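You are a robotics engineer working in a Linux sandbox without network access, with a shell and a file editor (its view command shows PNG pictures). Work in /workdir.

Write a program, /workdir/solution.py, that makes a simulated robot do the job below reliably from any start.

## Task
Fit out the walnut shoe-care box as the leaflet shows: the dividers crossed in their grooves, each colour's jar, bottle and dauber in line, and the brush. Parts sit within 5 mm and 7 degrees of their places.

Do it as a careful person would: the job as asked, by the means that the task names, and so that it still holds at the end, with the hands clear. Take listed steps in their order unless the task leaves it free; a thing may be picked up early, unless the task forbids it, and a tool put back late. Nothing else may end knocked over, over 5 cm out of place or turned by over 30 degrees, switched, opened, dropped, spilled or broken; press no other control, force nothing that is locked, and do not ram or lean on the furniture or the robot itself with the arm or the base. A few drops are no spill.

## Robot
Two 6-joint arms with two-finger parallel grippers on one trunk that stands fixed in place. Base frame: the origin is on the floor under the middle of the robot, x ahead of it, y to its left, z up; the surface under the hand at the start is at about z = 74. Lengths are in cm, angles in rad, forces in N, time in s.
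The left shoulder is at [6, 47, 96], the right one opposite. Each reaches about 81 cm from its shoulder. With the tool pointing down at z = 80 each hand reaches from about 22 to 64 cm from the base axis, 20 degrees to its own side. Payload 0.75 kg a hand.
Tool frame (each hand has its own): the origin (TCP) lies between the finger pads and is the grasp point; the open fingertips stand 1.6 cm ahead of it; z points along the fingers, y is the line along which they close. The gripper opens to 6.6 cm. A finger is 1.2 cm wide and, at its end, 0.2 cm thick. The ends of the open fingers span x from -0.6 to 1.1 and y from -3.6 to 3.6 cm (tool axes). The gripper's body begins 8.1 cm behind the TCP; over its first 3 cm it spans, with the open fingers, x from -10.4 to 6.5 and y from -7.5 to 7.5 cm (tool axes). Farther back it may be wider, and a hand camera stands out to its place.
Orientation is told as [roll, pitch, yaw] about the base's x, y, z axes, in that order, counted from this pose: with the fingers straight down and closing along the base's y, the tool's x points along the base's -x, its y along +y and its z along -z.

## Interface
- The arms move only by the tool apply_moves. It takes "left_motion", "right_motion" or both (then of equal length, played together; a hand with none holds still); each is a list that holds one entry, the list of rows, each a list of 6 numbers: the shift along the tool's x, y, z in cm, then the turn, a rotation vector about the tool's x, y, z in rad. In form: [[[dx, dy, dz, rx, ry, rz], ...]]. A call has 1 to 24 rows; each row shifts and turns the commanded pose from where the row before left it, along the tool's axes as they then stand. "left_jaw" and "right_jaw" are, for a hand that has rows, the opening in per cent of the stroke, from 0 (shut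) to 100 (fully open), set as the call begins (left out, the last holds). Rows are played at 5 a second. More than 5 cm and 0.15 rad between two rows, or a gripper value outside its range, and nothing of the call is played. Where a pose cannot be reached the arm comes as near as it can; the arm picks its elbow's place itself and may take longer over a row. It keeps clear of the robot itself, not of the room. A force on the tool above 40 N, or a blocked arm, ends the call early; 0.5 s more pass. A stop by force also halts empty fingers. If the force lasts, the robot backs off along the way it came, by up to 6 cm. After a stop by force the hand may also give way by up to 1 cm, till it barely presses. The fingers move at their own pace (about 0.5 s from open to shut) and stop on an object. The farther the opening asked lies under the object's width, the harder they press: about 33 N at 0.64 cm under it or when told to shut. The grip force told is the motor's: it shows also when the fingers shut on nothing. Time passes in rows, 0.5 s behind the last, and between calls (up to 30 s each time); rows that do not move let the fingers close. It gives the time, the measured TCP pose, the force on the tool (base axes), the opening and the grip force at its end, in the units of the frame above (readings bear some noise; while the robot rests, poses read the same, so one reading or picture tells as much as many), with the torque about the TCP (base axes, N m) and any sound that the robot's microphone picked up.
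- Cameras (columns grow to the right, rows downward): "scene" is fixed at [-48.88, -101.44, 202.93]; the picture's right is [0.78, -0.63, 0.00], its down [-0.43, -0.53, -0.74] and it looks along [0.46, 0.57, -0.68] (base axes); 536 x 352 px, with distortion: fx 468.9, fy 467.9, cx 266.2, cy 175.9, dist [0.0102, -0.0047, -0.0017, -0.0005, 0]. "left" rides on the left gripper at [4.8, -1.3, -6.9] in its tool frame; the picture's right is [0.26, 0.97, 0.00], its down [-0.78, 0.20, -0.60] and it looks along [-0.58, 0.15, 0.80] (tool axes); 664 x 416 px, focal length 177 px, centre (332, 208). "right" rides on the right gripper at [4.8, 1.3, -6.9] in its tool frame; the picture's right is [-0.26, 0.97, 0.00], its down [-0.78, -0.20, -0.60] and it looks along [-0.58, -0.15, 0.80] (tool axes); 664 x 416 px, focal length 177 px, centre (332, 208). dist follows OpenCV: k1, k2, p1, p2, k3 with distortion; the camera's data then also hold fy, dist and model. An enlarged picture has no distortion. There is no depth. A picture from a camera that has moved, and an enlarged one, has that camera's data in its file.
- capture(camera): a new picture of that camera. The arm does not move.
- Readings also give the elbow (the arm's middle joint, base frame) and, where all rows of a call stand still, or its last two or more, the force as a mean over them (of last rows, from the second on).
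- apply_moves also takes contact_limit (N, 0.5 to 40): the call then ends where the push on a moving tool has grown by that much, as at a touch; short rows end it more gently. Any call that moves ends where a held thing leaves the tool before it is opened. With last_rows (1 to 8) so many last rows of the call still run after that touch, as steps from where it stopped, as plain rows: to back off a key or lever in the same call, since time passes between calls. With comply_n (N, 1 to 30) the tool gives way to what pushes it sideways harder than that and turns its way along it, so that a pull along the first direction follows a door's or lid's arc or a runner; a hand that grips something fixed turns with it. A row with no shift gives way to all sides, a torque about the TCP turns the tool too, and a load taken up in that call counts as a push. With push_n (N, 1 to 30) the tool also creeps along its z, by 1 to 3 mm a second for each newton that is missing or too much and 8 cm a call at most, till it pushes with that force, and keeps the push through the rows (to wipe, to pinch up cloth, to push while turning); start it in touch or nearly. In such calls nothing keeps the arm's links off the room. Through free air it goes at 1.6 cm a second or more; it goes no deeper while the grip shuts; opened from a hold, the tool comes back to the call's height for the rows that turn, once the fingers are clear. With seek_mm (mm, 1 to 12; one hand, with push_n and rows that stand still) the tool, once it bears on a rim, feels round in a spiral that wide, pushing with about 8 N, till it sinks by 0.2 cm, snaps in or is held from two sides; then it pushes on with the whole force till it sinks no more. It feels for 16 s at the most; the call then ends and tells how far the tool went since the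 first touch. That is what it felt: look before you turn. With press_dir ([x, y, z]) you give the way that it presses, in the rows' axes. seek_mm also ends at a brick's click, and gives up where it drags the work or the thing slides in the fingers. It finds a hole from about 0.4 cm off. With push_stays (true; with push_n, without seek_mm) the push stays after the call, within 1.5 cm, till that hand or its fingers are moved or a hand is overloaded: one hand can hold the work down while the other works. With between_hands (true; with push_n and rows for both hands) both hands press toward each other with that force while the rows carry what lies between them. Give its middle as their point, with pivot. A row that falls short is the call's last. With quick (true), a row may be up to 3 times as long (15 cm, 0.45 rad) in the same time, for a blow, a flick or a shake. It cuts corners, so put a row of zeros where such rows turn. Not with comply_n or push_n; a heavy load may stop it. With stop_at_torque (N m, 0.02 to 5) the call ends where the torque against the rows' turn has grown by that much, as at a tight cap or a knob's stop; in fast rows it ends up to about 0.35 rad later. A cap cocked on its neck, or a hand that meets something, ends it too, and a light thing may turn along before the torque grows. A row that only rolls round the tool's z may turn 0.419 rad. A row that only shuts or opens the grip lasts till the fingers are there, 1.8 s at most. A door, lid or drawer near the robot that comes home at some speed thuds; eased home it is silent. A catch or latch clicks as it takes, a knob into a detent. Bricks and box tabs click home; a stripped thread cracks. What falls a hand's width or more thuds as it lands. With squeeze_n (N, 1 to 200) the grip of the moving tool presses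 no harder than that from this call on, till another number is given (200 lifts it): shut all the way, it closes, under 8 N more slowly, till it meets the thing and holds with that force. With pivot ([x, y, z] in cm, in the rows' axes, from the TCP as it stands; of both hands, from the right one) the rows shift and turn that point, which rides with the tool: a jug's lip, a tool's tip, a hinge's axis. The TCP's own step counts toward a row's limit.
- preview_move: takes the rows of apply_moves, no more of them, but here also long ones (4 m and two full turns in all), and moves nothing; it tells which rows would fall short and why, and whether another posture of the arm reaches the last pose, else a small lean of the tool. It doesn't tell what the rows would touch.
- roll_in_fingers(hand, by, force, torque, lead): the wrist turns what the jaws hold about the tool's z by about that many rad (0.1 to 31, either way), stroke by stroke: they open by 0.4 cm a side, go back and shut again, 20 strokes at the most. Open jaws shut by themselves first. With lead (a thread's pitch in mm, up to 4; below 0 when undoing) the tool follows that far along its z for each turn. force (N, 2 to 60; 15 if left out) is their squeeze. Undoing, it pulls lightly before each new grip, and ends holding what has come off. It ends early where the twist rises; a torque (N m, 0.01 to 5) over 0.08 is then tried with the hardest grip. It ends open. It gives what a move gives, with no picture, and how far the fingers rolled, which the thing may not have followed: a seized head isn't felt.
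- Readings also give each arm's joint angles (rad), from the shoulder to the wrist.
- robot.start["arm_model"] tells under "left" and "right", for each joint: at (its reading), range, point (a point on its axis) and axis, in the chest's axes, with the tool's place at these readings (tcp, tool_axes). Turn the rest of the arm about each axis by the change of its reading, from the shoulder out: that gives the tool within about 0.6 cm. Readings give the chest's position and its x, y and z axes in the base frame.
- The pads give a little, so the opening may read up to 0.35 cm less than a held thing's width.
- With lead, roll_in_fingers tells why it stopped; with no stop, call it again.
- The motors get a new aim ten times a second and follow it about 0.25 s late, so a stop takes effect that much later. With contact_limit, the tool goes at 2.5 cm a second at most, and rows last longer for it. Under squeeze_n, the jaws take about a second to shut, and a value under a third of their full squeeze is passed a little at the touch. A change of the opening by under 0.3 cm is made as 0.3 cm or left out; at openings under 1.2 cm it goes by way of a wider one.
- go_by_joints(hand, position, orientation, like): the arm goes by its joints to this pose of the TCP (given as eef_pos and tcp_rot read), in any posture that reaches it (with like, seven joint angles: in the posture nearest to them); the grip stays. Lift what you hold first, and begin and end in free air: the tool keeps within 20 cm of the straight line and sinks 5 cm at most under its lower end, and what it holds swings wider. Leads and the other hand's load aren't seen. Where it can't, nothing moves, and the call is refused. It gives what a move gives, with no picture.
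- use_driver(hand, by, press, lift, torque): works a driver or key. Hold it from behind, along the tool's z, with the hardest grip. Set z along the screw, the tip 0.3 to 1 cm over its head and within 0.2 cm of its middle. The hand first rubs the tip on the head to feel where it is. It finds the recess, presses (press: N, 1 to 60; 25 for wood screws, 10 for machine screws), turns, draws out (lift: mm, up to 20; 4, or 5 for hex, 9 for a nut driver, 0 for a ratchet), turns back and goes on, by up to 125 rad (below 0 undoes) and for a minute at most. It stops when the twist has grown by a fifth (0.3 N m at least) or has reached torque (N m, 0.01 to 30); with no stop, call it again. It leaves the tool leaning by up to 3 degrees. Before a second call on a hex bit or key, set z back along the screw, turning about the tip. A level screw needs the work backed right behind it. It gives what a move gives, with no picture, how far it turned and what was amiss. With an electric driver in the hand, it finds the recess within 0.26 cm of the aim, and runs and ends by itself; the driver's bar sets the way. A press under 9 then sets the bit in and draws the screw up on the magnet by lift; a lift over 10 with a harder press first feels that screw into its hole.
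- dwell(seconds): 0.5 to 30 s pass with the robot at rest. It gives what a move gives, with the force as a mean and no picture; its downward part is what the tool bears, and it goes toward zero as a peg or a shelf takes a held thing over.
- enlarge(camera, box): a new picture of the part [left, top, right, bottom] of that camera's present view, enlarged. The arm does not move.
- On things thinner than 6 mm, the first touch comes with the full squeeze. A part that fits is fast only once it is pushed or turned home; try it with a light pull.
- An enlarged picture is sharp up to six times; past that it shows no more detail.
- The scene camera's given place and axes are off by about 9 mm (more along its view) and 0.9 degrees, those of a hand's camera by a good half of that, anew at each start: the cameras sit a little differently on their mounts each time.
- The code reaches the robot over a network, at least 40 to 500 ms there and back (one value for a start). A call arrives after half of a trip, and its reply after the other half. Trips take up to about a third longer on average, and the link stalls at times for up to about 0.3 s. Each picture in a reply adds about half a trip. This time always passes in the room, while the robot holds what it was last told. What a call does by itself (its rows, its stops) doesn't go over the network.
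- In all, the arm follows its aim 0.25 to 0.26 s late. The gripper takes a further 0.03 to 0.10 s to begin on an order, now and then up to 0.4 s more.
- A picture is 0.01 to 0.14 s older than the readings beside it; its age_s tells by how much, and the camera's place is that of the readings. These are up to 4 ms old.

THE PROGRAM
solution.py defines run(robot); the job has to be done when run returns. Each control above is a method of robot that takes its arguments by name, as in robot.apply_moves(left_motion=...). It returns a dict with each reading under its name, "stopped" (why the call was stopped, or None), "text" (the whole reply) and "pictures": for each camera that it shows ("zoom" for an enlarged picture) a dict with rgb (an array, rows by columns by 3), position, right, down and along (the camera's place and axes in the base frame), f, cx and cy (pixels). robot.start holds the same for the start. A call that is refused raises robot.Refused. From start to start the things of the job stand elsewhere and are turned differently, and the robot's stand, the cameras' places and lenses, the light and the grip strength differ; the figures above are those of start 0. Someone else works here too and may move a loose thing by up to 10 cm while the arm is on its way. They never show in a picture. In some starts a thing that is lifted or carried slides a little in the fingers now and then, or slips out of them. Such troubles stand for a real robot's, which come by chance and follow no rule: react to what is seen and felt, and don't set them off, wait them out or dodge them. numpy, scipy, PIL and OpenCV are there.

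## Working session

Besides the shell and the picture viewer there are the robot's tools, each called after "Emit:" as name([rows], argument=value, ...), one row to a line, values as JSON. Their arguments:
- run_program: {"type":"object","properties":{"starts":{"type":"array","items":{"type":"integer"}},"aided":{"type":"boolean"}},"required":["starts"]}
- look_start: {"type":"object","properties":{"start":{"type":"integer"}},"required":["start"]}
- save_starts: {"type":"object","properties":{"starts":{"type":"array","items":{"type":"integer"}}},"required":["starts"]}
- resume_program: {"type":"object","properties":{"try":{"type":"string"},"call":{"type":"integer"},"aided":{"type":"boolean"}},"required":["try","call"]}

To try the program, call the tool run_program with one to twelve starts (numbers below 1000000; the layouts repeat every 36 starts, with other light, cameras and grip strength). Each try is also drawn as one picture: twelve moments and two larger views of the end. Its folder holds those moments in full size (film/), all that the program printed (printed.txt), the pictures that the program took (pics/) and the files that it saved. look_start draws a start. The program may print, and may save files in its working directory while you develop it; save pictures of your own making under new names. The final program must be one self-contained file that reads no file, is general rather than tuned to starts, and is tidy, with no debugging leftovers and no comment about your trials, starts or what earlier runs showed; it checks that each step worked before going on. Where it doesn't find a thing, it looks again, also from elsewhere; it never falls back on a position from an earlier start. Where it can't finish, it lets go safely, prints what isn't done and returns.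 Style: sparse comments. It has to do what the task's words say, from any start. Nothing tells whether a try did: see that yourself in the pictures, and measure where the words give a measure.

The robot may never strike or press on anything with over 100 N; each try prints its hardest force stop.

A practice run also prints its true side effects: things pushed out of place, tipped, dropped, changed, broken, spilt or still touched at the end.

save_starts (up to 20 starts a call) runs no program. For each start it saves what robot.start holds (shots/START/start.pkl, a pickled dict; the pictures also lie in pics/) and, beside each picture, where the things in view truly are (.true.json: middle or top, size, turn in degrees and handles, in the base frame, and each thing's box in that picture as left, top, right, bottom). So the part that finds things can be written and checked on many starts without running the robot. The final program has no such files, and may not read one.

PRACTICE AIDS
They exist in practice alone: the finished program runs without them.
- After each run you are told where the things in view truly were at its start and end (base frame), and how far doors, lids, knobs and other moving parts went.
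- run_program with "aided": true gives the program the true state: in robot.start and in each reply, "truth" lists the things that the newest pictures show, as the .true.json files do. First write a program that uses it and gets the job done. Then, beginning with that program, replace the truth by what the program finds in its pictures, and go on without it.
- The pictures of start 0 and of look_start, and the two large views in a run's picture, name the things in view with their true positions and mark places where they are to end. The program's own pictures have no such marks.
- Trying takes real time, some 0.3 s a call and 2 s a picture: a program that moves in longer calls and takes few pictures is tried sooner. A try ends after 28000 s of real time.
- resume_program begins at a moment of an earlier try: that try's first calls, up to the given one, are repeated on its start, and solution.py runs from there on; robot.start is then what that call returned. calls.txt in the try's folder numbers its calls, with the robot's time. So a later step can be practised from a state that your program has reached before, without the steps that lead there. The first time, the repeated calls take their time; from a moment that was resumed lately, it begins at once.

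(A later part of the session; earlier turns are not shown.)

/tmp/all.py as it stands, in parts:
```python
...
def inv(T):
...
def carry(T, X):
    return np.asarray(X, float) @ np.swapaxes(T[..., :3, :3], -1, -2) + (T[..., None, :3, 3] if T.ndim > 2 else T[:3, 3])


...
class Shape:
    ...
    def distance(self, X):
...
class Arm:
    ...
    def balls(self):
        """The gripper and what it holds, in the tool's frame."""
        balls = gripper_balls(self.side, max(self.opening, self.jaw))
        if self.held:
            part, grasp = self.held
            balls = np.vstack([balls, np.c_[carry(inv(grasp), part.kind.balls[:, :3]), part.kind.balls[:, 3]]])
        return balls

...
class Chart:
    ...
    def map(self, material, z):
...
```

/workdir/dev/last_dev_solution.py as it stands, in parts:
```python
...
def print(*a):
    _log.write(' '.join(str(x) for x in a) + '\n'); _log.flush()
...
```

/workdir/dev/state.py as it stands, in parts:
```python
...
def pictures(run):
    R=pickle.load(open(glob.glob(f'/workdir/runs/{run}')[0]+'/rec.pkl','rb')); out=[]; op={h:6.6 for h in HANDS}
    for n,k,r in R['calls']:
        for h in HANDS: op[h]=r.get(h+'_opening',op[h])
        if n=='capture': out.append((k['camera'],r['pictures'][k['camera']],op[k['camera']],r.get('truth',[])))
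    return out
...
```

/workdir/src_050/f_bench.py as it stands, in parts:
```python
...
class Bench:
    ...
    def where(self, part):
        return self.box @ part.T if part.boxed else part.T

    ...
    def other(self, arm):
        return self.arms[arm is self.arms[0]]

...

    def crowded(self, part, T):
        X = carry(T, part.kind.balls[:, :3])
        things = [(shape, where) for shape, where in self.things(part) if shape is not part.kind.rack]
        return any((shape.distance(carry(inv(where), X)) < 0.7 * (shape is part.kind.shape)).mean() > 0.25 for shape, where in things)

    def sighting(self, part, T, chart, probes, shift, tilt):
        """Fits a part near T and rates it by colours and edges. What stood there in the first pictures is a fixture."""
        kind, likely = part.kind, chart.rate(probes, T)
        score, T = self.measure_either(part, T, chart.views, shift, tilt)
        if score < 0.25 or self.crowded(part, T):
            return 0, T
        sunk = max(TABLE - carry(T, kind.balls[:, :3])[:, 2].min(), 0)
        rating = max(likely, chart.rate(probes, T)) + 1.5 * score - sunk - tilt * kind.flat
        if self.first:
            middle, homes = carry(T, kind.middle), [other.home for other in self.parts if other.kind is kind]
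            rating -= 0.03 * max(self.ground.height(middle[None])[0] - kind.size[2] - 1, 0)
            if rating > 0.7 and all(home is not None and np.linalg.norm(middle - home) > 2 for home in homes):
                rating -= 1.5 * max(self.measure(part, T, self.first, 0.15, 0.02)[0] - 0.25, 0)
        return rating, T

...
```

```bash
cd /workdir && grep -E "DROP|drag|pressed|true|MISHAP|pick |ABANDON|Not in|fitted|STOP|placed|UNSEAT|find long|take|held|lifted" runs/053_start2403/log.txt | cut -c1-190 | head -70; for s in 2401 2402 2404 2405 2407; do echo "=== $s"; grep -E "DROP|  drag |MISHAP|spare|ABANDON|STOP" runs/053_start$s/log.txt | cut -c1-130 | head -20; done
```

```text
   find long divider 1 1.66 0 [ 33.49 -15.23  76.6    0.     0.     1.  ]
  pick long divider right score 0.63 off [-0.1   0.03 -0.01  0.    0.   -0.  ] lean 0 cost 0.4  
   lifted [0.44, 0.44] 96 [-0.278 -0.019 -0.025  0.002 -0.026  0.009]
DROP long divider 0.1 [ 35.5 -15.5  78. ]
MISHAP dropped opening 3.94 [ 36.1 -18.1  79.9]
   find long divider 28 1.8 0 [ 35.07 -15.54  76.56   0.     0.     1.  ]
  pick long divider right score 0.62 off [-0.02  0.07  0.01  0.    0.   -0.  ] lean 0 cost 0.4  
   lifted [0.48, 0.48] 96 [-0.236  0.01  -0.002 -0.002 -0.021  0.002]
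   held [0.7, 0.71] 95 [-0.145  0.003 -0.015 -0.006 -0.001  0.008]
  placed long divider [-0.01 -0.08  0.07 -0.    0.   -0.  ]
  pick short divider right score 0.58 off [-0.07  0.14 -0.03  0.    0.   -0.  ] lean 0 cost 0.4  
   lifted [0.4, 0.4] 80 [-0.051 -0.017  0.118  0.008 -0.015  0.   ]
DROP short divider 0.1 [ 36.  -17.   78.4]
MISHAP dropped opening 3.78 [ 36.8 -13.8  80.2]
  pick short divider right score 0.59 off [-0.11  0.07 -0.06  0.    0.    0.  ] lean 0 cost 0.4  
   lifted [0.36, 0.38] 80 [-0.027  0.012  0.121  0.001 -0.015  0.002]
   held [0.71, 0.72] 82 [-0.167  0.041  0.138 -0.004 -0.031  0.007]
  placed short divider [-0.22 -0.    0.29  0.    0.01 -0.  ]
  pick short divider right score 0.6 off [-0.08  0.14 -0.06  0.    0.   -0.01] lean 0 cost 0.7  
   lifted [0.38, 0.39] 60 [-0.053 -0.008 -0.007 -0.001 -0.008  0.003]
   held [0.69, 0.71] 60 [-0.022 -0.    -0.019 -0.007 -0.004  0.008]
  placed short divider [-0.01 -0.03  0.04  0.    0.01 -0.01]
   true before [('long ', [45.8, -10.0, 76.7], -91.0, 0), ('short', [37.4, -17.0, 74.8], 89.0, 107), ('short', [45.6, -15.8, 76.7], -1.0, 0), ('short', [45.7, -10.0, 76.7], -1.0, 0)]
  drag short divider right score 0.03 cost 14.3 [ 36.9 -40.3  75.2] [4.1 3.9 0. ] 5
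   pressed [-0.19 -0.15 -0.84 -0.01  0.01 -0.01] [-6.4, -1.4, 21.8]
   dragged [-0.33  0.04 -0.82 -0.01  0.01 -0.  ] [-6.0, -4.5, 14.7]
   true after [('long ', [45.8, -10.0, 76.7], -91.0, 0), ('short', [37.4, -17.0, 74.8], 89.0, 107), ('short', [45.6, -15.8, 76.7], -1.0, 0), ('short', [45.7, -10.0, 76.7], -1.0, 0)]
  pick short divider right score 0.4 off [ 0.02 -0.03 -0.02 -0.02  0.01 -0.01] lean 0 cost 13.1  spare
MISHAP the fingers missed the short divider opening 2.35 [ 39.7 -31.6  76.5]
  pick short divider right score 0.35 off [-0.03  0.09  0.05  0.03 -0.    0.03] lean 20 cost 13.3  spare
MISHAP the fingers missed the short divider opening 2.35 [ 39.4 -32.8  76.7]
   true before [('long ', [45.8, -10.0, 76.7], -91.0, 0), ('short', [37.4, -17.0, 74.8], 89.0, 107), ('short', [45.6, -15.8, 76.7], -1.0, 0), ('short', [45.7, -10.0, 76.7], -1.0, 0)]
  drag short divider right score 0.46 cost 17.3 [ 37.  -17.5  74.9] [-0.3 -9.   0. ] 10
   pressed [-0.39 -0.27 -0.86 -0.01  0.02 -0.01] [-0.1, -1.9, 14.2]
   dragged [-0.3  -0.38 -0.36 -0.01  0.01  0.  ] [4.3, 4.0, 0.7]
   true after [('long ', [45.8, -10.0, 76.7], -91.0, 0), ('short', [35.4, -19.6, 74.8], 94.0, 108), ('short', [45.6, -15.8, 76.7], -1.0, 0), ('short', [45.7, -10.0, 76.7], -1.0, 0)]
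  pick short divider right score 0.8 off [ 0.41 -0.05  0.01  0.02 -0.02 -0.03] lean 8 cost 0.6  
   lifted [0.29, 0.33] 55 [-0.3    0.135 -0.042 -0.019 -0.076  0.006]
   held [0.37, 0.42] 59 [-0.065  0.091  0.201 -0.001 -0.047  0.001]
   held [0.43, 0.44] 61 [ 0.012 -0.057 -0.007  0.007 -0.013  0.001]
   held [0.46, 0.45] 59 [-0.053 -0.008 -0.115 -0.006 -0.002 -0.001]
   held [0.46, 0.47] 61 [ 0.021 -0.067  0.006  0.01   0.015  0.006]
MISHAP the short divider doesn't go down opening 0.51 [42.6 -4.5 85.1]
   held [0.45, 0.46] 62 [ 0.082 -0.013  0.007  0.001  0.018  0.003]
   held [0.44, 0.45] 61 [-0.012  0.055 -0.035 -0.013  0.001 -0.002]
   held [0.47, 0.47] 60 [ 0.016 -0.036  0.019  0.007  0.011  0.003]
   held [0.46, 0.46] 60 [0.015 0.    0.044 0.001 0.015 0.001]
MISHAP the short divider doesn't go down opening 0.51 [42.8 -4.5 85.2]
   held [0.36, 0.37] 62 [ 0.159 -0.004  0.133  0.001  0.02   0.005]
  placed short divider [-0.25 -0.36 -0.04  0.   -0.01  0.  ]
  pick short divider left score 0.48 off [ 0.12  0.21 -0.11  0.    0.   -0.  ] lean 32 cost 1.9  
   lifted [0.19, 0.21] 53 [-0.038  0.025 -0.047 -0.001 -0.018  0.004]
   held [0.16, 0.2] 53 [-0.055 -0.007  0.012  0.002 -0.019  0.001]
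   held [0.16, 0.21] 42 [-1.722 -0.017  0.581  0.001 -0.17  -0.003]
MISHAP the box isn't where it was opening 0.51 [41.  -4.4 83.9]
   held [0.16, 0.32] 12 [-2.156 -0.01  -0.473  0.001 -0.087 -0.001]
   held [0.17, 0.25] 17 [ 0.574  0.019 -0.157 -0.002  0.032  0.   ]
   held [0.12, 0.33] 12 [-0.932  0.003 -0.489 -0.    -0.031  0.   ]
   held [0.11, 0.32] 12 [-0.997 -0.005 -0.308  0.001 -0.052 -0.   ]
MISHAP the short divider doesn't go down opening 0.51 [38.9 -4.3 83.7]
   held [0.16, 0.21] 12 [-0.639 -0.011 -0.268  0.001 -0.036 -0.   ]
  placed short divider [ 0.03 -0.09 -0.03  0.01 -0.01 -0.02]
  pick short divider left score 0.47 off [-0.15 -0.09 -0.03  0.    0.    0.  ] lean 32 cost 5.0  
   lifted [0.28, 0.27] 45 [-0.343  0.03  -0.007 -0.006 -0.01  -0.001]
   held [0.26, 0.33] 63 [ 0.744 -0.015 -0.752  0.008 -0.049  0.002]
MISHAP the box isn't where it was opening 0.51 [42.2 -4.4 83.5]
   held [0.29, 0.3] 62 [-0.145 -0.007  0.013  0.005 -0.022  0.003]
   held [0.33, 0.36] 64 [ 0.048  0.02   0.036 -0.004 -0.028 -0.001]
   held [0.35, 0.35] 65 [-0.038  0.012 -0.025  0.001 -0.022  0.003]
   held [0.35, 0.35] 66 [ 0.113  0.028 -0.057 -0.004  0.007  0.001]
=== 2401
DROP long divider 0.1 [32.5  6.7 76.5]
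MISHAP dropped opening 3.78 [32.9  8.9 79.1]
MISHAP the box isn't where it was opening 6.59 [31.8 17.2 80. ]
  pick long divider left score 0.88 off [ 0.78 -0.44 -0.26 -0.01 -0.03 -0.01] lean 0 cost 16.6  spare
MISHAP the fingers missed the long divider opening 0.0 [33.8  3.1 76.6]
  pick long divider left score 0.85 off [ 0.02 -0.   -0.1   0.    0.   -0.  ] lean 0 cost 20.9  spare
MISHAP the fingers missed the long divider opening 0.0 [32.8 17.  76.5]
  drag long divider left score 0.68 cost 19.0 [32.9  6.6 74.3] [-0.1  3.   0. ] 4
  pick long divider left score 0.81 off [ 0.01  0.08 -0.12 -0.    0.   -0.01] lean 10 cost 17.2  spare
DROP short divider 0.1 [34.4 -4.7 77.4]
MISHAP dropped opening 3.74 [34.6 -7.2 79.7]
  pick short divider right score 0.84 off [ 0.17  0.01  0.02  0.   -0.   -0.  ] lean 10 cost 15.2  spare
=== 2402
DROP long divider 0.1 [35.2 -5.9 78.8]
MISHAP dropped opening 4.0 [35.5 -8.7 80.8]
  pick long divider left score 0.8 off [ 0.11  0.11 -0.17 -0.01  0.   -0.  ] lean 10 cost 12.5  spare
DROP short divider 0.1 [ 40.1 -31.8  78.8]
MISHAP dropped opening 4.0 [ 37.6 -32.9  80.8]
  drag short divider right score 0.57 cost 14.2 [ 39.9 -32.4  75.9] [ 4.1 -0.2  0. ] 5
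  pick short divider right score 0.61 off [ 0.01  0.07 -0.05 -0.05 -0.01 -0.  ] lean 0 cost 12.6  spare
MISHAP the fingers missed the short divider opening 0.0 [ 47.8 -31.5  78. ]
  pick short divider right score 0.19 off [-0.4  -0.2  -0.08  0.    0.02  0.02] lean -30 cost 13.4  spare
MISHAP the fingers missed the short divider opening 0.0 [ 48.2 -31.5  77.9]
  pick short divider right score 0.59 off [-0.16  0.04 -0.53 -0.04  0.01  0.01] lean 0 cost 12.9  spare
MISHAP the short divider can't be put down as it is held opening 0.49 [46.7 -0.8 84.8]
=== 2404
DROP long divider 0.0 [27.1 -1.5 79.6]
MISHAP dropped opening 3.99 [27.6 -4.2 81.5]
  drag long divider left score 0.69 cost 22.1 [31.9 -1.8 74.3] [0.1 2.  0. ] 3
  pick long divider left score 0.83 off [-0.   -0.01 -0.02 -0.01  0.01  0.  ] lean -10 cost 20.1  spare
DROP short divider 0.1 [ 27.4 -25.7  79.3]
MISHAP dropped opening 3.99 [ 30.3 -24.4  81.2]
MISHAP the short divider doesn't go down opening 0.49 [37.5 -4.4 83.7]
MISHAP the short divider doesn't go down opening 0.49 [37.6  1.4 83.9]
  drag short divider right score 0.68 cost 15.2 [ 26.8 -24.2  74.2] [0.4 3.1 0. ] 4
  pick short divider right score 0.88 off [ 0.15 -0.03 -0.23  0.01 -0.01  0.01] lean 0 cost 13.2  spare
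=== 2405
DROP long divider 0.2 [41.1  7.7 77.1]
MISHAP dropped opening 3.77 [41.8 10.3 79.5]
  pick long divider left score 0.75 off [ 0.68 -0.17 -0.11 -0.    0.02 -0.02] lean -10 cost 19.8  spare
MISHAP the fingers missed the long divider opening 0.0 [42.2 18.2 76.6]
  pick long divider left score 0.69 off [ 0.28 -0.1  -0.11 -0.01 -0.04 -0.03] lean 20 cost 23.3  spare
MISHAP the long divider isn't held as it seemed opening 2.35 [ 43.7 -12.3  89.9]
MISHAP the long divider isn't held as it seemed opening 2.24 [ 43.7 -11.8  90.6]
MISHAP the long divider isn't held as it seemed opening 2.31 [ 45.3 -11.2  89.9]
MISHAP the long divider isn't held as it seemed opening 2.31 [ 43.3 -12.3  88.6]
MISHAP the long divider isn't held as it seemed opening 2.28 [ 43.5 -12.5  88.5]
MISHAP the long divider isn't held as it seemed opening 2.31 [ 44.  -12.3  87.8]
ABANDON long divider
  pick long divider left score 0.8 off [ 0.09  0.05 -0.2  -0.01  0.   -0.  ] lean 0 cost 13.6  spare
DROP short divider 0.4 [41.3 -3.2 78.4]
MISHAP dropped opening 3.98 [42.1 -6.2 80.2]
  drag short divider right score 0.82 cost 14.2 [40.2 -3.5 74.4] [-2.9 -2.2  0. ] 4
  pick short divider right score 0.82 off [ 0.09  0.02 -0.13  0.02 -0.   -0.  ] lean 10 cost 13.4  spare
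=== 2407
DROP long divider 0.1 [30.  -7.  78.5]
MISHAP dropped opening 3.96 [31.  -9.8 80.2]
  pick long divider right score 0.79 off [ 0.02  0.   -0.02 -0.    0.02 -0.  ] lean -30 cost 18.9  spare
   STOP 78 stopped in row 6 (right hand): the force on the tool passed its limit at 40 N (the readings are from after the stop); t
MISHAP stopped in row 6 (right hand): the force on the tool passed its limit at 40 N (the readings are from after the stop); the c
  drag long divider right score 0.68 cost 19.6 [31.4 -7.  74.7] [-0.2 -3.   0. ] 4
  pick long divider right score 0.79 off [ 0.08 -0.02 -0.07  0.    0.   -0.  ] lean 10 cost 16.0  spare
   STOP 102 stopped in row 8 (right hand): the held thing left the tool; the commanded pose is now the measured one
MISHAP stopped in row 8 (right hand): the held thing left the tool; the commanded pose is now the measured one opening 0.0 [ 29.9 
  pick long divider right score 0.7 off [ 0.05  0.06 -0.11  0.01 -0.01 -0.  ] lean 10 cost 17.9  spare
DROP short divider 0.1 [30.4 -2.7 76.9]
MISHAP dropped opening 3.78 [30.5 -5.  79.3]
MISHAP the box isn't where it was opening 0.48 [36.6 -4.6 84.2]
  drag short divider right score 0.76 cost 14.4 [30.6 -2.9 74.2] [-2.7  4.2  0. ] 5
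  drag short divider left score 0.69 cost 14.0 [28.4  1.4 74.3] [-1.  2.  0.] 3
  pick short divider left score 0.79 off [ 0.05 -0.04 -0.03 -0.01  0.01  0.  ] lean 10 cost 13.0  spare
```

View /workdir/runs/053_start2403/film.png

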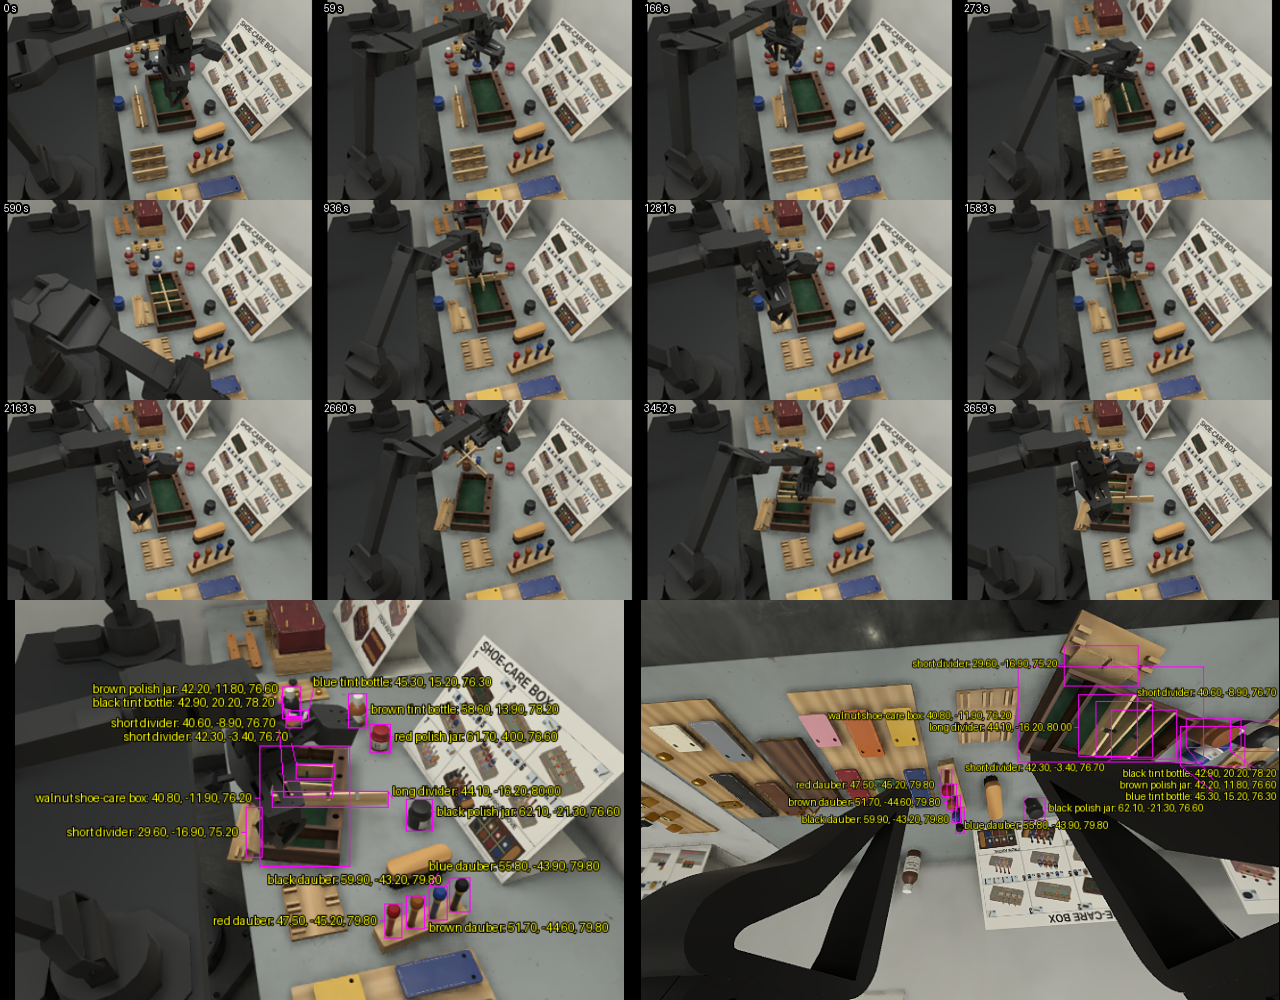

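```bash
cd /workdir && grep -nE "find short|DROP|  drag|  pick |placed|opening" runs/053_start2403/log.txt | cut -c1-150 | sed -n 5,48p
```

```text
59:   opening 0.51 [-0.044  0.01   0.001  0.002  0.002  0.   ]
62:DROP long divider 0.1 [ 35.5 -15.5  78. ]
64:MISHAP dropped opening 3.94 [ 36.1 -18.1  79.9]
74:  pick long divider right score 0.62 off [-0.02  0.07  0.01  0.    0.   -0.  ] lean 0 cost 0.4  
76:   opening 0.51 [ 0.023 -0.022  0.054 -0.001  0.    -0.003]
88:  placed long divider [-0.01 -0.08  0.07 -0.    0.   -0.  ]
96:  pick short divider right score 0.58 off [-0.07  0.14 -0.03  0.    0.   -0.  ] lean 0 cost 0.4  
98:   opening 0.51 [ 0.015 -0.066 -0.14   0.001 -0.002 -0.008]
101:DROP short divider 0.1 [ 36.  -17.   78.4]
103:MISHAP dropped opening 3.78 [ 36.8 -13.8  80.2]
110:   find short divider 28 1.3 0 [ 37.07 -17.47  74.96  -0.     1.    -0.06]
113:   find short divider 28 1.23 0 [ 37.05 -17.47  74.93   0.01   0.99  -0.11]
116:   find short divider 28 1.22 0 [ 37.06 -17.47  74.92   0.01   0.99  -0.1 ]
119:   find short divider 28 1.19 0 [ 37.06 -17.47  74.93   0.01   1.    -0.1 ]
122:   find short divider 28 1.32 0 [ 36.87 -40.29  75.17  -0.02   0.7    0.71]
124:  pick short divider right score 0.59 off [-0.11  0.07 -0.06  0.    0.    0.  ] lean 0 cost 0.4  
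126:   opening 0.51 [ 0.008 -0.038  0.008 -0.002  0.001 -0.002]
138:  placed short divider [-0.22 -0.    0.29  0.    0.01 -0.  ]
140:  pick short divider right score 0.6 off [-0.08  0.14 -0.06  0.    0.   -0.01] lean 0 cost 0.7  
142:   opening 0.51 [-0.028 -0.012 -0.06  -0.001  0.004  0.001]
154:  placed short divider [-0.01 -0.03  0.04  0.    0.01 -0.01]
157:  drag short divider right score 0.03 cost 14.3 [ 36.9 -40.3  75.2] [4.1 3.9 0. ] 5
159:   dragged [-0.33  0.04 -0.82 -0.01  0.01 -0.  ] [-6.0, -4.5, 14.7]
166:   find short divider 28 1.2 0 [ 33.03 -36.32  74.26   0.     1.     0.01]
169:   find short divider 28 1.12 0 [ 39.51 -36.62  74.58   0.02  -1.    -0.05]
172:   find short divider 28 0.97 0 [ 36.99 -17.52  74.98   0.01  -0.99  -0.1 ]
175:   find short divider 28 0.96 0 [ 37.   -17.54  75.02   0.02  -1.    -0.08]
178:   find short divider 28 1.11 0 [ 39.5  -36.61  74.62   0.01  -1.    -0.04]
181:  pick short divider right score 0.4 off [ 0.02 -0.03 -0.02 -0.02  0.01 -0.01] lean 0 cost 13.1  spare
183:   opening 2.35 [ 0.02   0.042 -0.462  0.005 -0.003  0.002]
185:MISHAP the fingers missed the short divider opening 2.35 [ 39.7 -31.6  76.5]
188:  pick short divider right score 0.35 off [-0.03  0.09  0.05  0.03 -0.    0.03] lean 20 cost 13.3  spare
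190:   opening 2.35 [ 0.035  0.019 -0.352  0.    -0.001  0.006]
192:MISHAP the fingers missed the short divider opening 2.35 [ 39.4 -32.8  76.7]
198:   find short divider 28 1.11 0 [ 32.69 -36.54  74.3   -0.01  -1.    -0.01]
201:   find short divider 28 0.99 0 [ 39.19 -36.69  74.5    0.03  -1.    -0.05]
204:   find short divider 28 0.97 0 [ 36.99 -17.54  75.03   0.01  -1.    -0.09]
207:   find short divider 28 0.97 0 [ 37.01 -17.56  75.07   0.01  -1.    -0.07]
210:   find short divider 28 0.97 0 [ 37.   -17.55  75.05   0.01  -1.    -0.08]
223:   find short divider 28 1.24 0 [ 36.95 -17.53  74.93   0.    -0.99  -0.16]
227:  drag short divider right score 0.46 cost 17.3 [ 37.  -17.5  74.9] [-0.3 -9.   0. ] 10
229:   dragged [-0.3  -0.38 -0.36 -0.01  0.01  0.  ] [4.3, 4.0, 0.7]
237:   find short divider 28 1.44 0 [44.82 -9.94 78.46  0.16 -0.02  0.99]
240:  pick short divider right score 0.8 off [ 0.41 -0.05  0.01  0.02 -0.02 -0.03] lean 8 cost 0.6  
```

```bash
cd /workdir && sed -n 224,246p runs/053_start2403/log.txt | cut -c1-200; cat dev/mont.py | head -30
```

```text
   true before [('long ', [45.8, -10.0, 76.7], -91.0, 0), ('short', [37.4, -17.0, 74.8], 89.0, 107), ('short', [45.6, -15.8, 76.7], -1.0, 0), ('short', [45.7, -10.0, 76.7], -1.0, 0)]
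   [call 276 picture 78]
   box fit 0.64 0.62 349 [ 0.063  0.021 -0.061  0.001  0.002 -0.   ]
  drag short divider right score 0.46 cost 17.3 [ 37.  -17.5  74.9] [-0.3 -9.   0. ] 10
   pressed [-0.39 -0.27 -0.86 -0.01  0.02 -0.01] [-0.1, -1.9, 14.2]
   dragged [-0.3  -0.38 -0.36 -0.01  0.01  0.  ] [4.3, 4.0, 0.7]
   true after [('long ', [45.8, -10.0, 76.7], -91.0, 0), ('short', [35.4, -19.6, 74.8], 94.0, 108), ('short', [45.6, -15.8, 76.7], -1.0, 0), ('short', [45.7, -10.0, 76.7], -1.0, 0)]
   [call 282 picture 79]
   box fit 0.62 0.55 610 [ 0.04  -0.043 -0.113 -0.001  0.001 -0.   ]
   [call 285 picture 80]
   box fit 0.64 0.58 753 [ 0.018  0.062 -0.011  0.005  0.003  0.001]
   [call 288 picture 81]
   box fit 0.69 0.65 404 [-0.006 -0.042 -0.112  0.     0.003 -0.001]
   find short divider 28 1.44 0 [44.82 -9.94 78.46  0.16 -0.02  0.99]
   [call 291 picture 82]
   box fit 0.65 0.64 469 [-0.065  0.034  0.009  0.003  0.002  0.001]
  pick short divider right score 0.8 off [ 0.41 -0.05  0.01  0.02 -0.02 -0.03] lean 8 cost 0.6  
   down [-0.012  0.066  0.014  0.002  0.     0.002]
   opening 0.49 [-0.079 -0.001  0.016 -0.001  0.006  0.   ]
   [call 298 picture 83]
   lifted [0.29, 0.33] 55 [-0.3    0.135 -0.042 -0.019 -0.076  0.006]
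   [call 302 picture 84]
   held [0.37, 0.42] 59 [-0.065  0.091  0.201 -0.001 -0.047  0.001]
import sys,cv2,numpy as np,glob
d=glob.glob('/workdir/runs/'+sys.argv[1]+'*')[0]
o=dict(a.split('=') for a in sys.argv[2:] if '=' in a); sc=float(o.get('s',1)); cols=int(o.get('c',3)); ims=[]
for k in [a for a in sys.argv[2:] if '=' not in a]:
    f=glob.glob(d+'/pics/%03d_*.png'%int(k))[0]; im=cv2.imread(f)[:int(o.get('h',330)),int(o.get('x0',40)):int(o.get('x1',624))]
    im=np.clip(255*(im/255.)**.8,0,255).astype(np.uint8)
    im=cv2.resize(im,None,fx=sc,fy=sc,interpolation=cv2.INTER_CUBIC); cv2.putText(im,f.split('/')[-1][:-4],(5,20),0,.7,(0,255,255),2); ims.append(im)
ims+=[ims[0]*0]*(-len(ims)%cols)
cv2.imwrite('/workdir/view/a.png',np.vstack([np.hstack(ims[i:i+cols]) for i in range(0,len(ims),cols)]))
```

```bash
cd /workdir && python3 dev/mont.py 053_start2403 78 79 80 81 82 83 s=0.9 && cd dev && python3 - <<'EOF'
from state import *
P=pictures('053_start2403')
for k in (77,78,79,80,81,82,83):
    print(k,P[k-1][0],[(t['name'][:5],t['centre'],t['yaw'],t['tilt']) for t in P[k-1][3] if 'divider' in t['name']])
EOF
```

```text
Traceback (most recent call last):
  File "/workdir/dev/mont.py", line 5, in <module>
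    f=glob.glob(d+'/pics/%03d_*.png'%int(k))[0]; im=cv2.imread(f)[:int(o.get('h',330)),int(o.get('x0',40)):int(o.get('x1',624))]
      ~~~~~~~~~~~~~~~~~~~~~~~~~~~~~~~~~~~~~~^^^
IndexError: list index out of range
```

View /workdir/view/a.png

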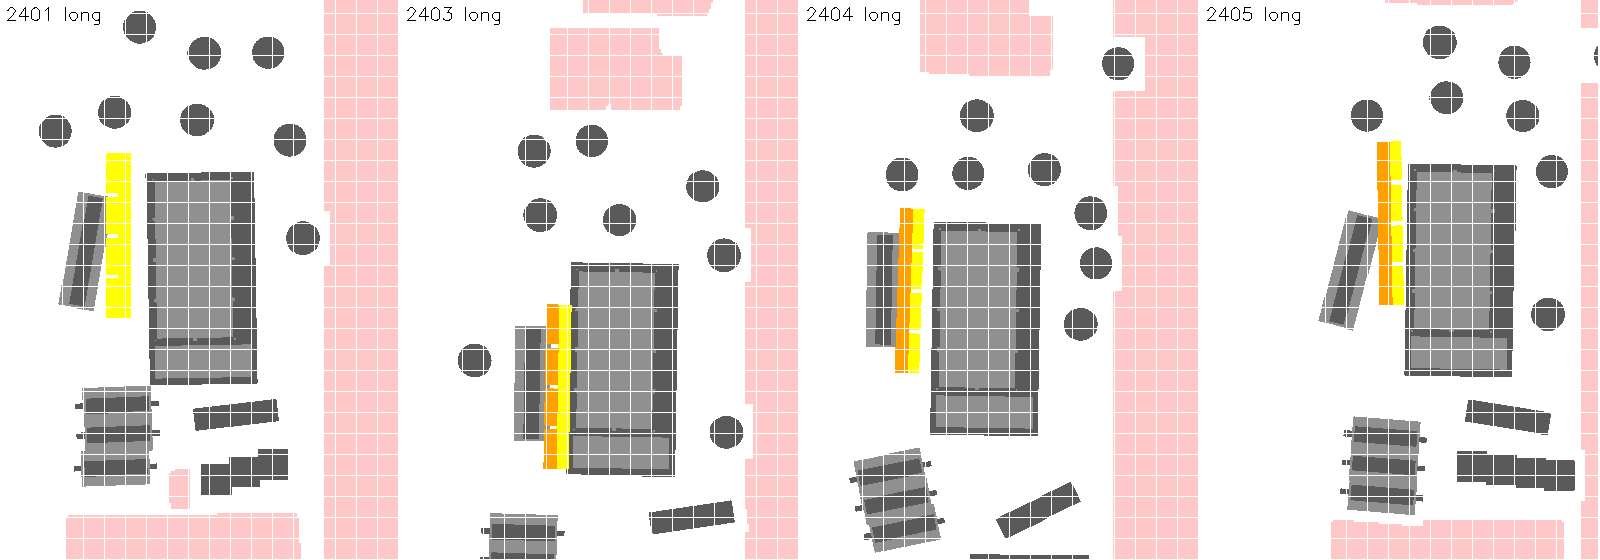

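```bash
cd /workdir/dev && cat > t75.py <<'EOF'
from state import *
P=pictures(sys.argv[1]); ims=[]
for k in map(int,sys.argv[2:]):
    print(k,P[k-1][0],[(t['name'][:5],t['centre'],t['yaw'],t['tilt']) for t in P[k-1][3] if 'divider' in t['name']])
    im=cv2.imdecode(P[k-1][1]['rgb'],1)[:330,60:604,::-1].copy(); cv2.putText(im,str(k),(5,20),0,.7,(0,255,255),2); ims.append(im)
ims+=[ims[0]*0]*(-len(ims)%3)
cv2.imwrite('/workdir/view/a.png',np.vstack([np.hstack(ims[i:i+3]) for i in range(0,len(ims),3)]))
EOF
python3 t75.py 053_start2403 78 79 80 81 82 83
```

```text
78 right [('long ', [45.8, -10.0, 76.7], -91.0, 0), ('short', [37.4, -17.0, 74.8], 89.0, 107), ('short', [45.6, -15.8, 76.7], -1.0, 0), ('short', [45.7, -10.0, 76.7], -1.0, 0)]
79 right [('long ', [45.8, -10.0, 76.7], -91.0, 0), ('short', [35.4, -19.6, 74.8], 94.0, 108), ('short', [45.6, -15.8, 76.7], -1.0, 0), ('short', [45.7, -10.0, 76.7], -1.0, 0)]
80 right [('long ', [45.8, -10.0, 76.7], -91.0, 0), ('short', [35.4, -19.6, 74.8], 94.0, 108), ('short', [45.6, -15.8, 76.7], -1.0, 0), ('short', [45.7, -10.0, 76.7], -1.0, 0)]
81 right [('long ', [45.8, -10.0, 76.7], -91.0, 0), ('short', [35.4, -19.6, 74.8], 94.0, 108), ('short', [45.6, -15.8, 76.7], -1.0, 0), ('short', [45.7, -10.0, 76.7], -1.0, 0)]
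82 right [('long ', [45.8, -10.0, 76.7], -91.0, 0), ('short', [35.4, -19.6, 74.8], 94.0, 108), ('short', [45.6, -15.8, 76.7], -1.0, 0), ('short', [45.7, -10.0, 76.7], -1.0, 0)]
83 right [('long ', [45.7, -10.0, 80.9], -92.0, 1), ('short', [35.4, -19.6, 74.8], 94.0, 108), ('short', [45.6, -15.8, 80.8], -1.0, 1), ('short', [45.7, -10.0, 80.8], -1.0, 1)]
```

View /workdir/view/a.png

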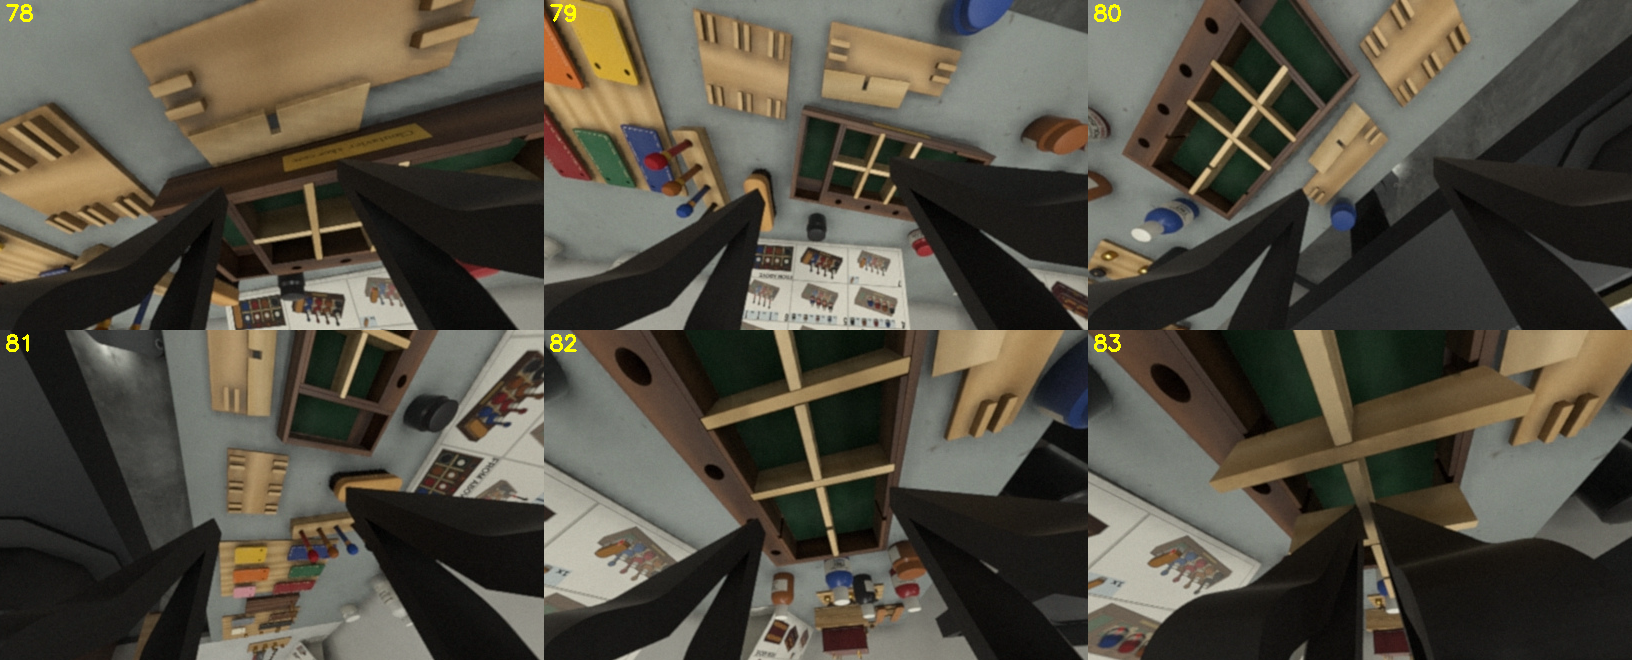

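```bash
cd /workdir && python3 - <<'EOF'
p='src/f_bench.py'; s=open(p).read()
old=s[s.index('    def crowded(self, part, T):'):s.index('    def sighting(self')]
new='''    def crowded(self, part, T):
        """Tells whether a known thing is in the way of a part at T, or is so much in line with it as to be taken for it."""
        X = carry(T, part.kind.balls[:, :3])
        things = [(shape, where, 0.7 * (shape is part.kind.shape), 0.25) for shape, where in self.things(part) if shape is not part.kind.rack]
        if part.kind.flat and abs(T[2, 1]) < 0.5:
            things += [(other.kind.shape, self.where(other), 1.5, 0.45) for other in self.parts if other.seat and other.kind.flat]
        return any((shape.distance(carry(inv(where), X)) < margin).mean() > share for shape, where, margin, share in things)

'''
s=s.replace(old,new); open(p,'w').write(s)
EOF
ls dev/*.py | xargs -n1 basename | grep -vE "^t[0-9]+" | tr '\n' ' '; echo; cat dev/drop2.py; grep -n "crowded" src/*.py
```

```text
cases.py cmd_exp.py drop.py drop2.py drop3.py e1.py ed.py endcheck.py exp_base.py hook.py joints.py judge.py last_dev_solution.py lastpics.py lib.py lint.py m1.py m2.py m3.py main_exp.py main_map.py margins.py meas.py mont.py moved.py pics.py plot.py scenes.py sheet.py state.py survey_exp.py views9.py 


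# ---- practice only: lets go of dividers so that they land lying, beside the rack or over the box; ends after the dividers
import os, re
_number = int(re.findall(r'start(\d+)', os.getcwd())[-1]) if re.findall(r'start(\d+)', os.getcwd()) else -1
_todo = ["long", "short"]
_plain_pick, _plain_advance = Job.pick, Job.advance
_rng = np.random.default_rng(max(_number, 0))
def _pick(self, leg):
    _plain_pick(self, leg)
    name = leg.part.kind.name
    for word in _todo:
        if word in name:
            _todo.remove(word)
            arm, kind, bench = leg.arm, leg.part.kind, self.bench
            if _number % 2:
                here = arm.load; best = None
                for _ in range(400):
                    a, r = _rng.uniform(0, 6.28), _rng.uniform(0, 9)
                    T = about(carry(here, kind.middle), here[:3, 0] * _rng.choice([-1, 1]) * 0.6, (r * np.cos(a), r * np.sin(a), 0)) @ arm.tool
                    cost = arm.strain(T) + 0.1 * r - 2 * min(bench.room(shifted(T, -3 * UP)[None], arm.balls)[0][0], 2) + 9 * (not bench.ground.bears((T @ inv(arm.held[1]))[None], kind.balls)[0])
                    if best is None or cost < best[0]: best = cost, T
                arm.glide(best[1], 1.0, False)
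            else:
                goal = arm.angles(shifted(bench.where(leg.seat) @ leg.turns[1] @ arm.held[1], 7 * UP))[0]
                t = _rng.uniform(0.55, 0.95)
                T = arm.true_pose(arm.now * (1 - t) + goal * t); T[2, 3] = arm.true_pose(goal)[2, 3]
                bench.travel(arm, arm.angles(T)[0])
            print('DROP', name, carry(arm.load, kind.middle).round(1))
            arm.grip(OPEN)
            raise Stopped('dropped')
Job.pick = _pick
Job.advance = lambda self: STEPS[1] not in self.checked and _plain_advance(self)
src/f_bench.py:220:    def crowded(self, part, T):
src/f_bench.py:232:        if score < 0.25 or self.crowded(part, T):
src/f_bench.py:251:            guesses += [(likely - rest.tilt - part.doubt(T, fading), rest, T) for likely, T in peaks if likely > 0.3 and not self.crowded(part, T)]
src/g_plan.py:152:        seats = [s for s in seats if not bench.crowded(part, bench.where(s))]
```

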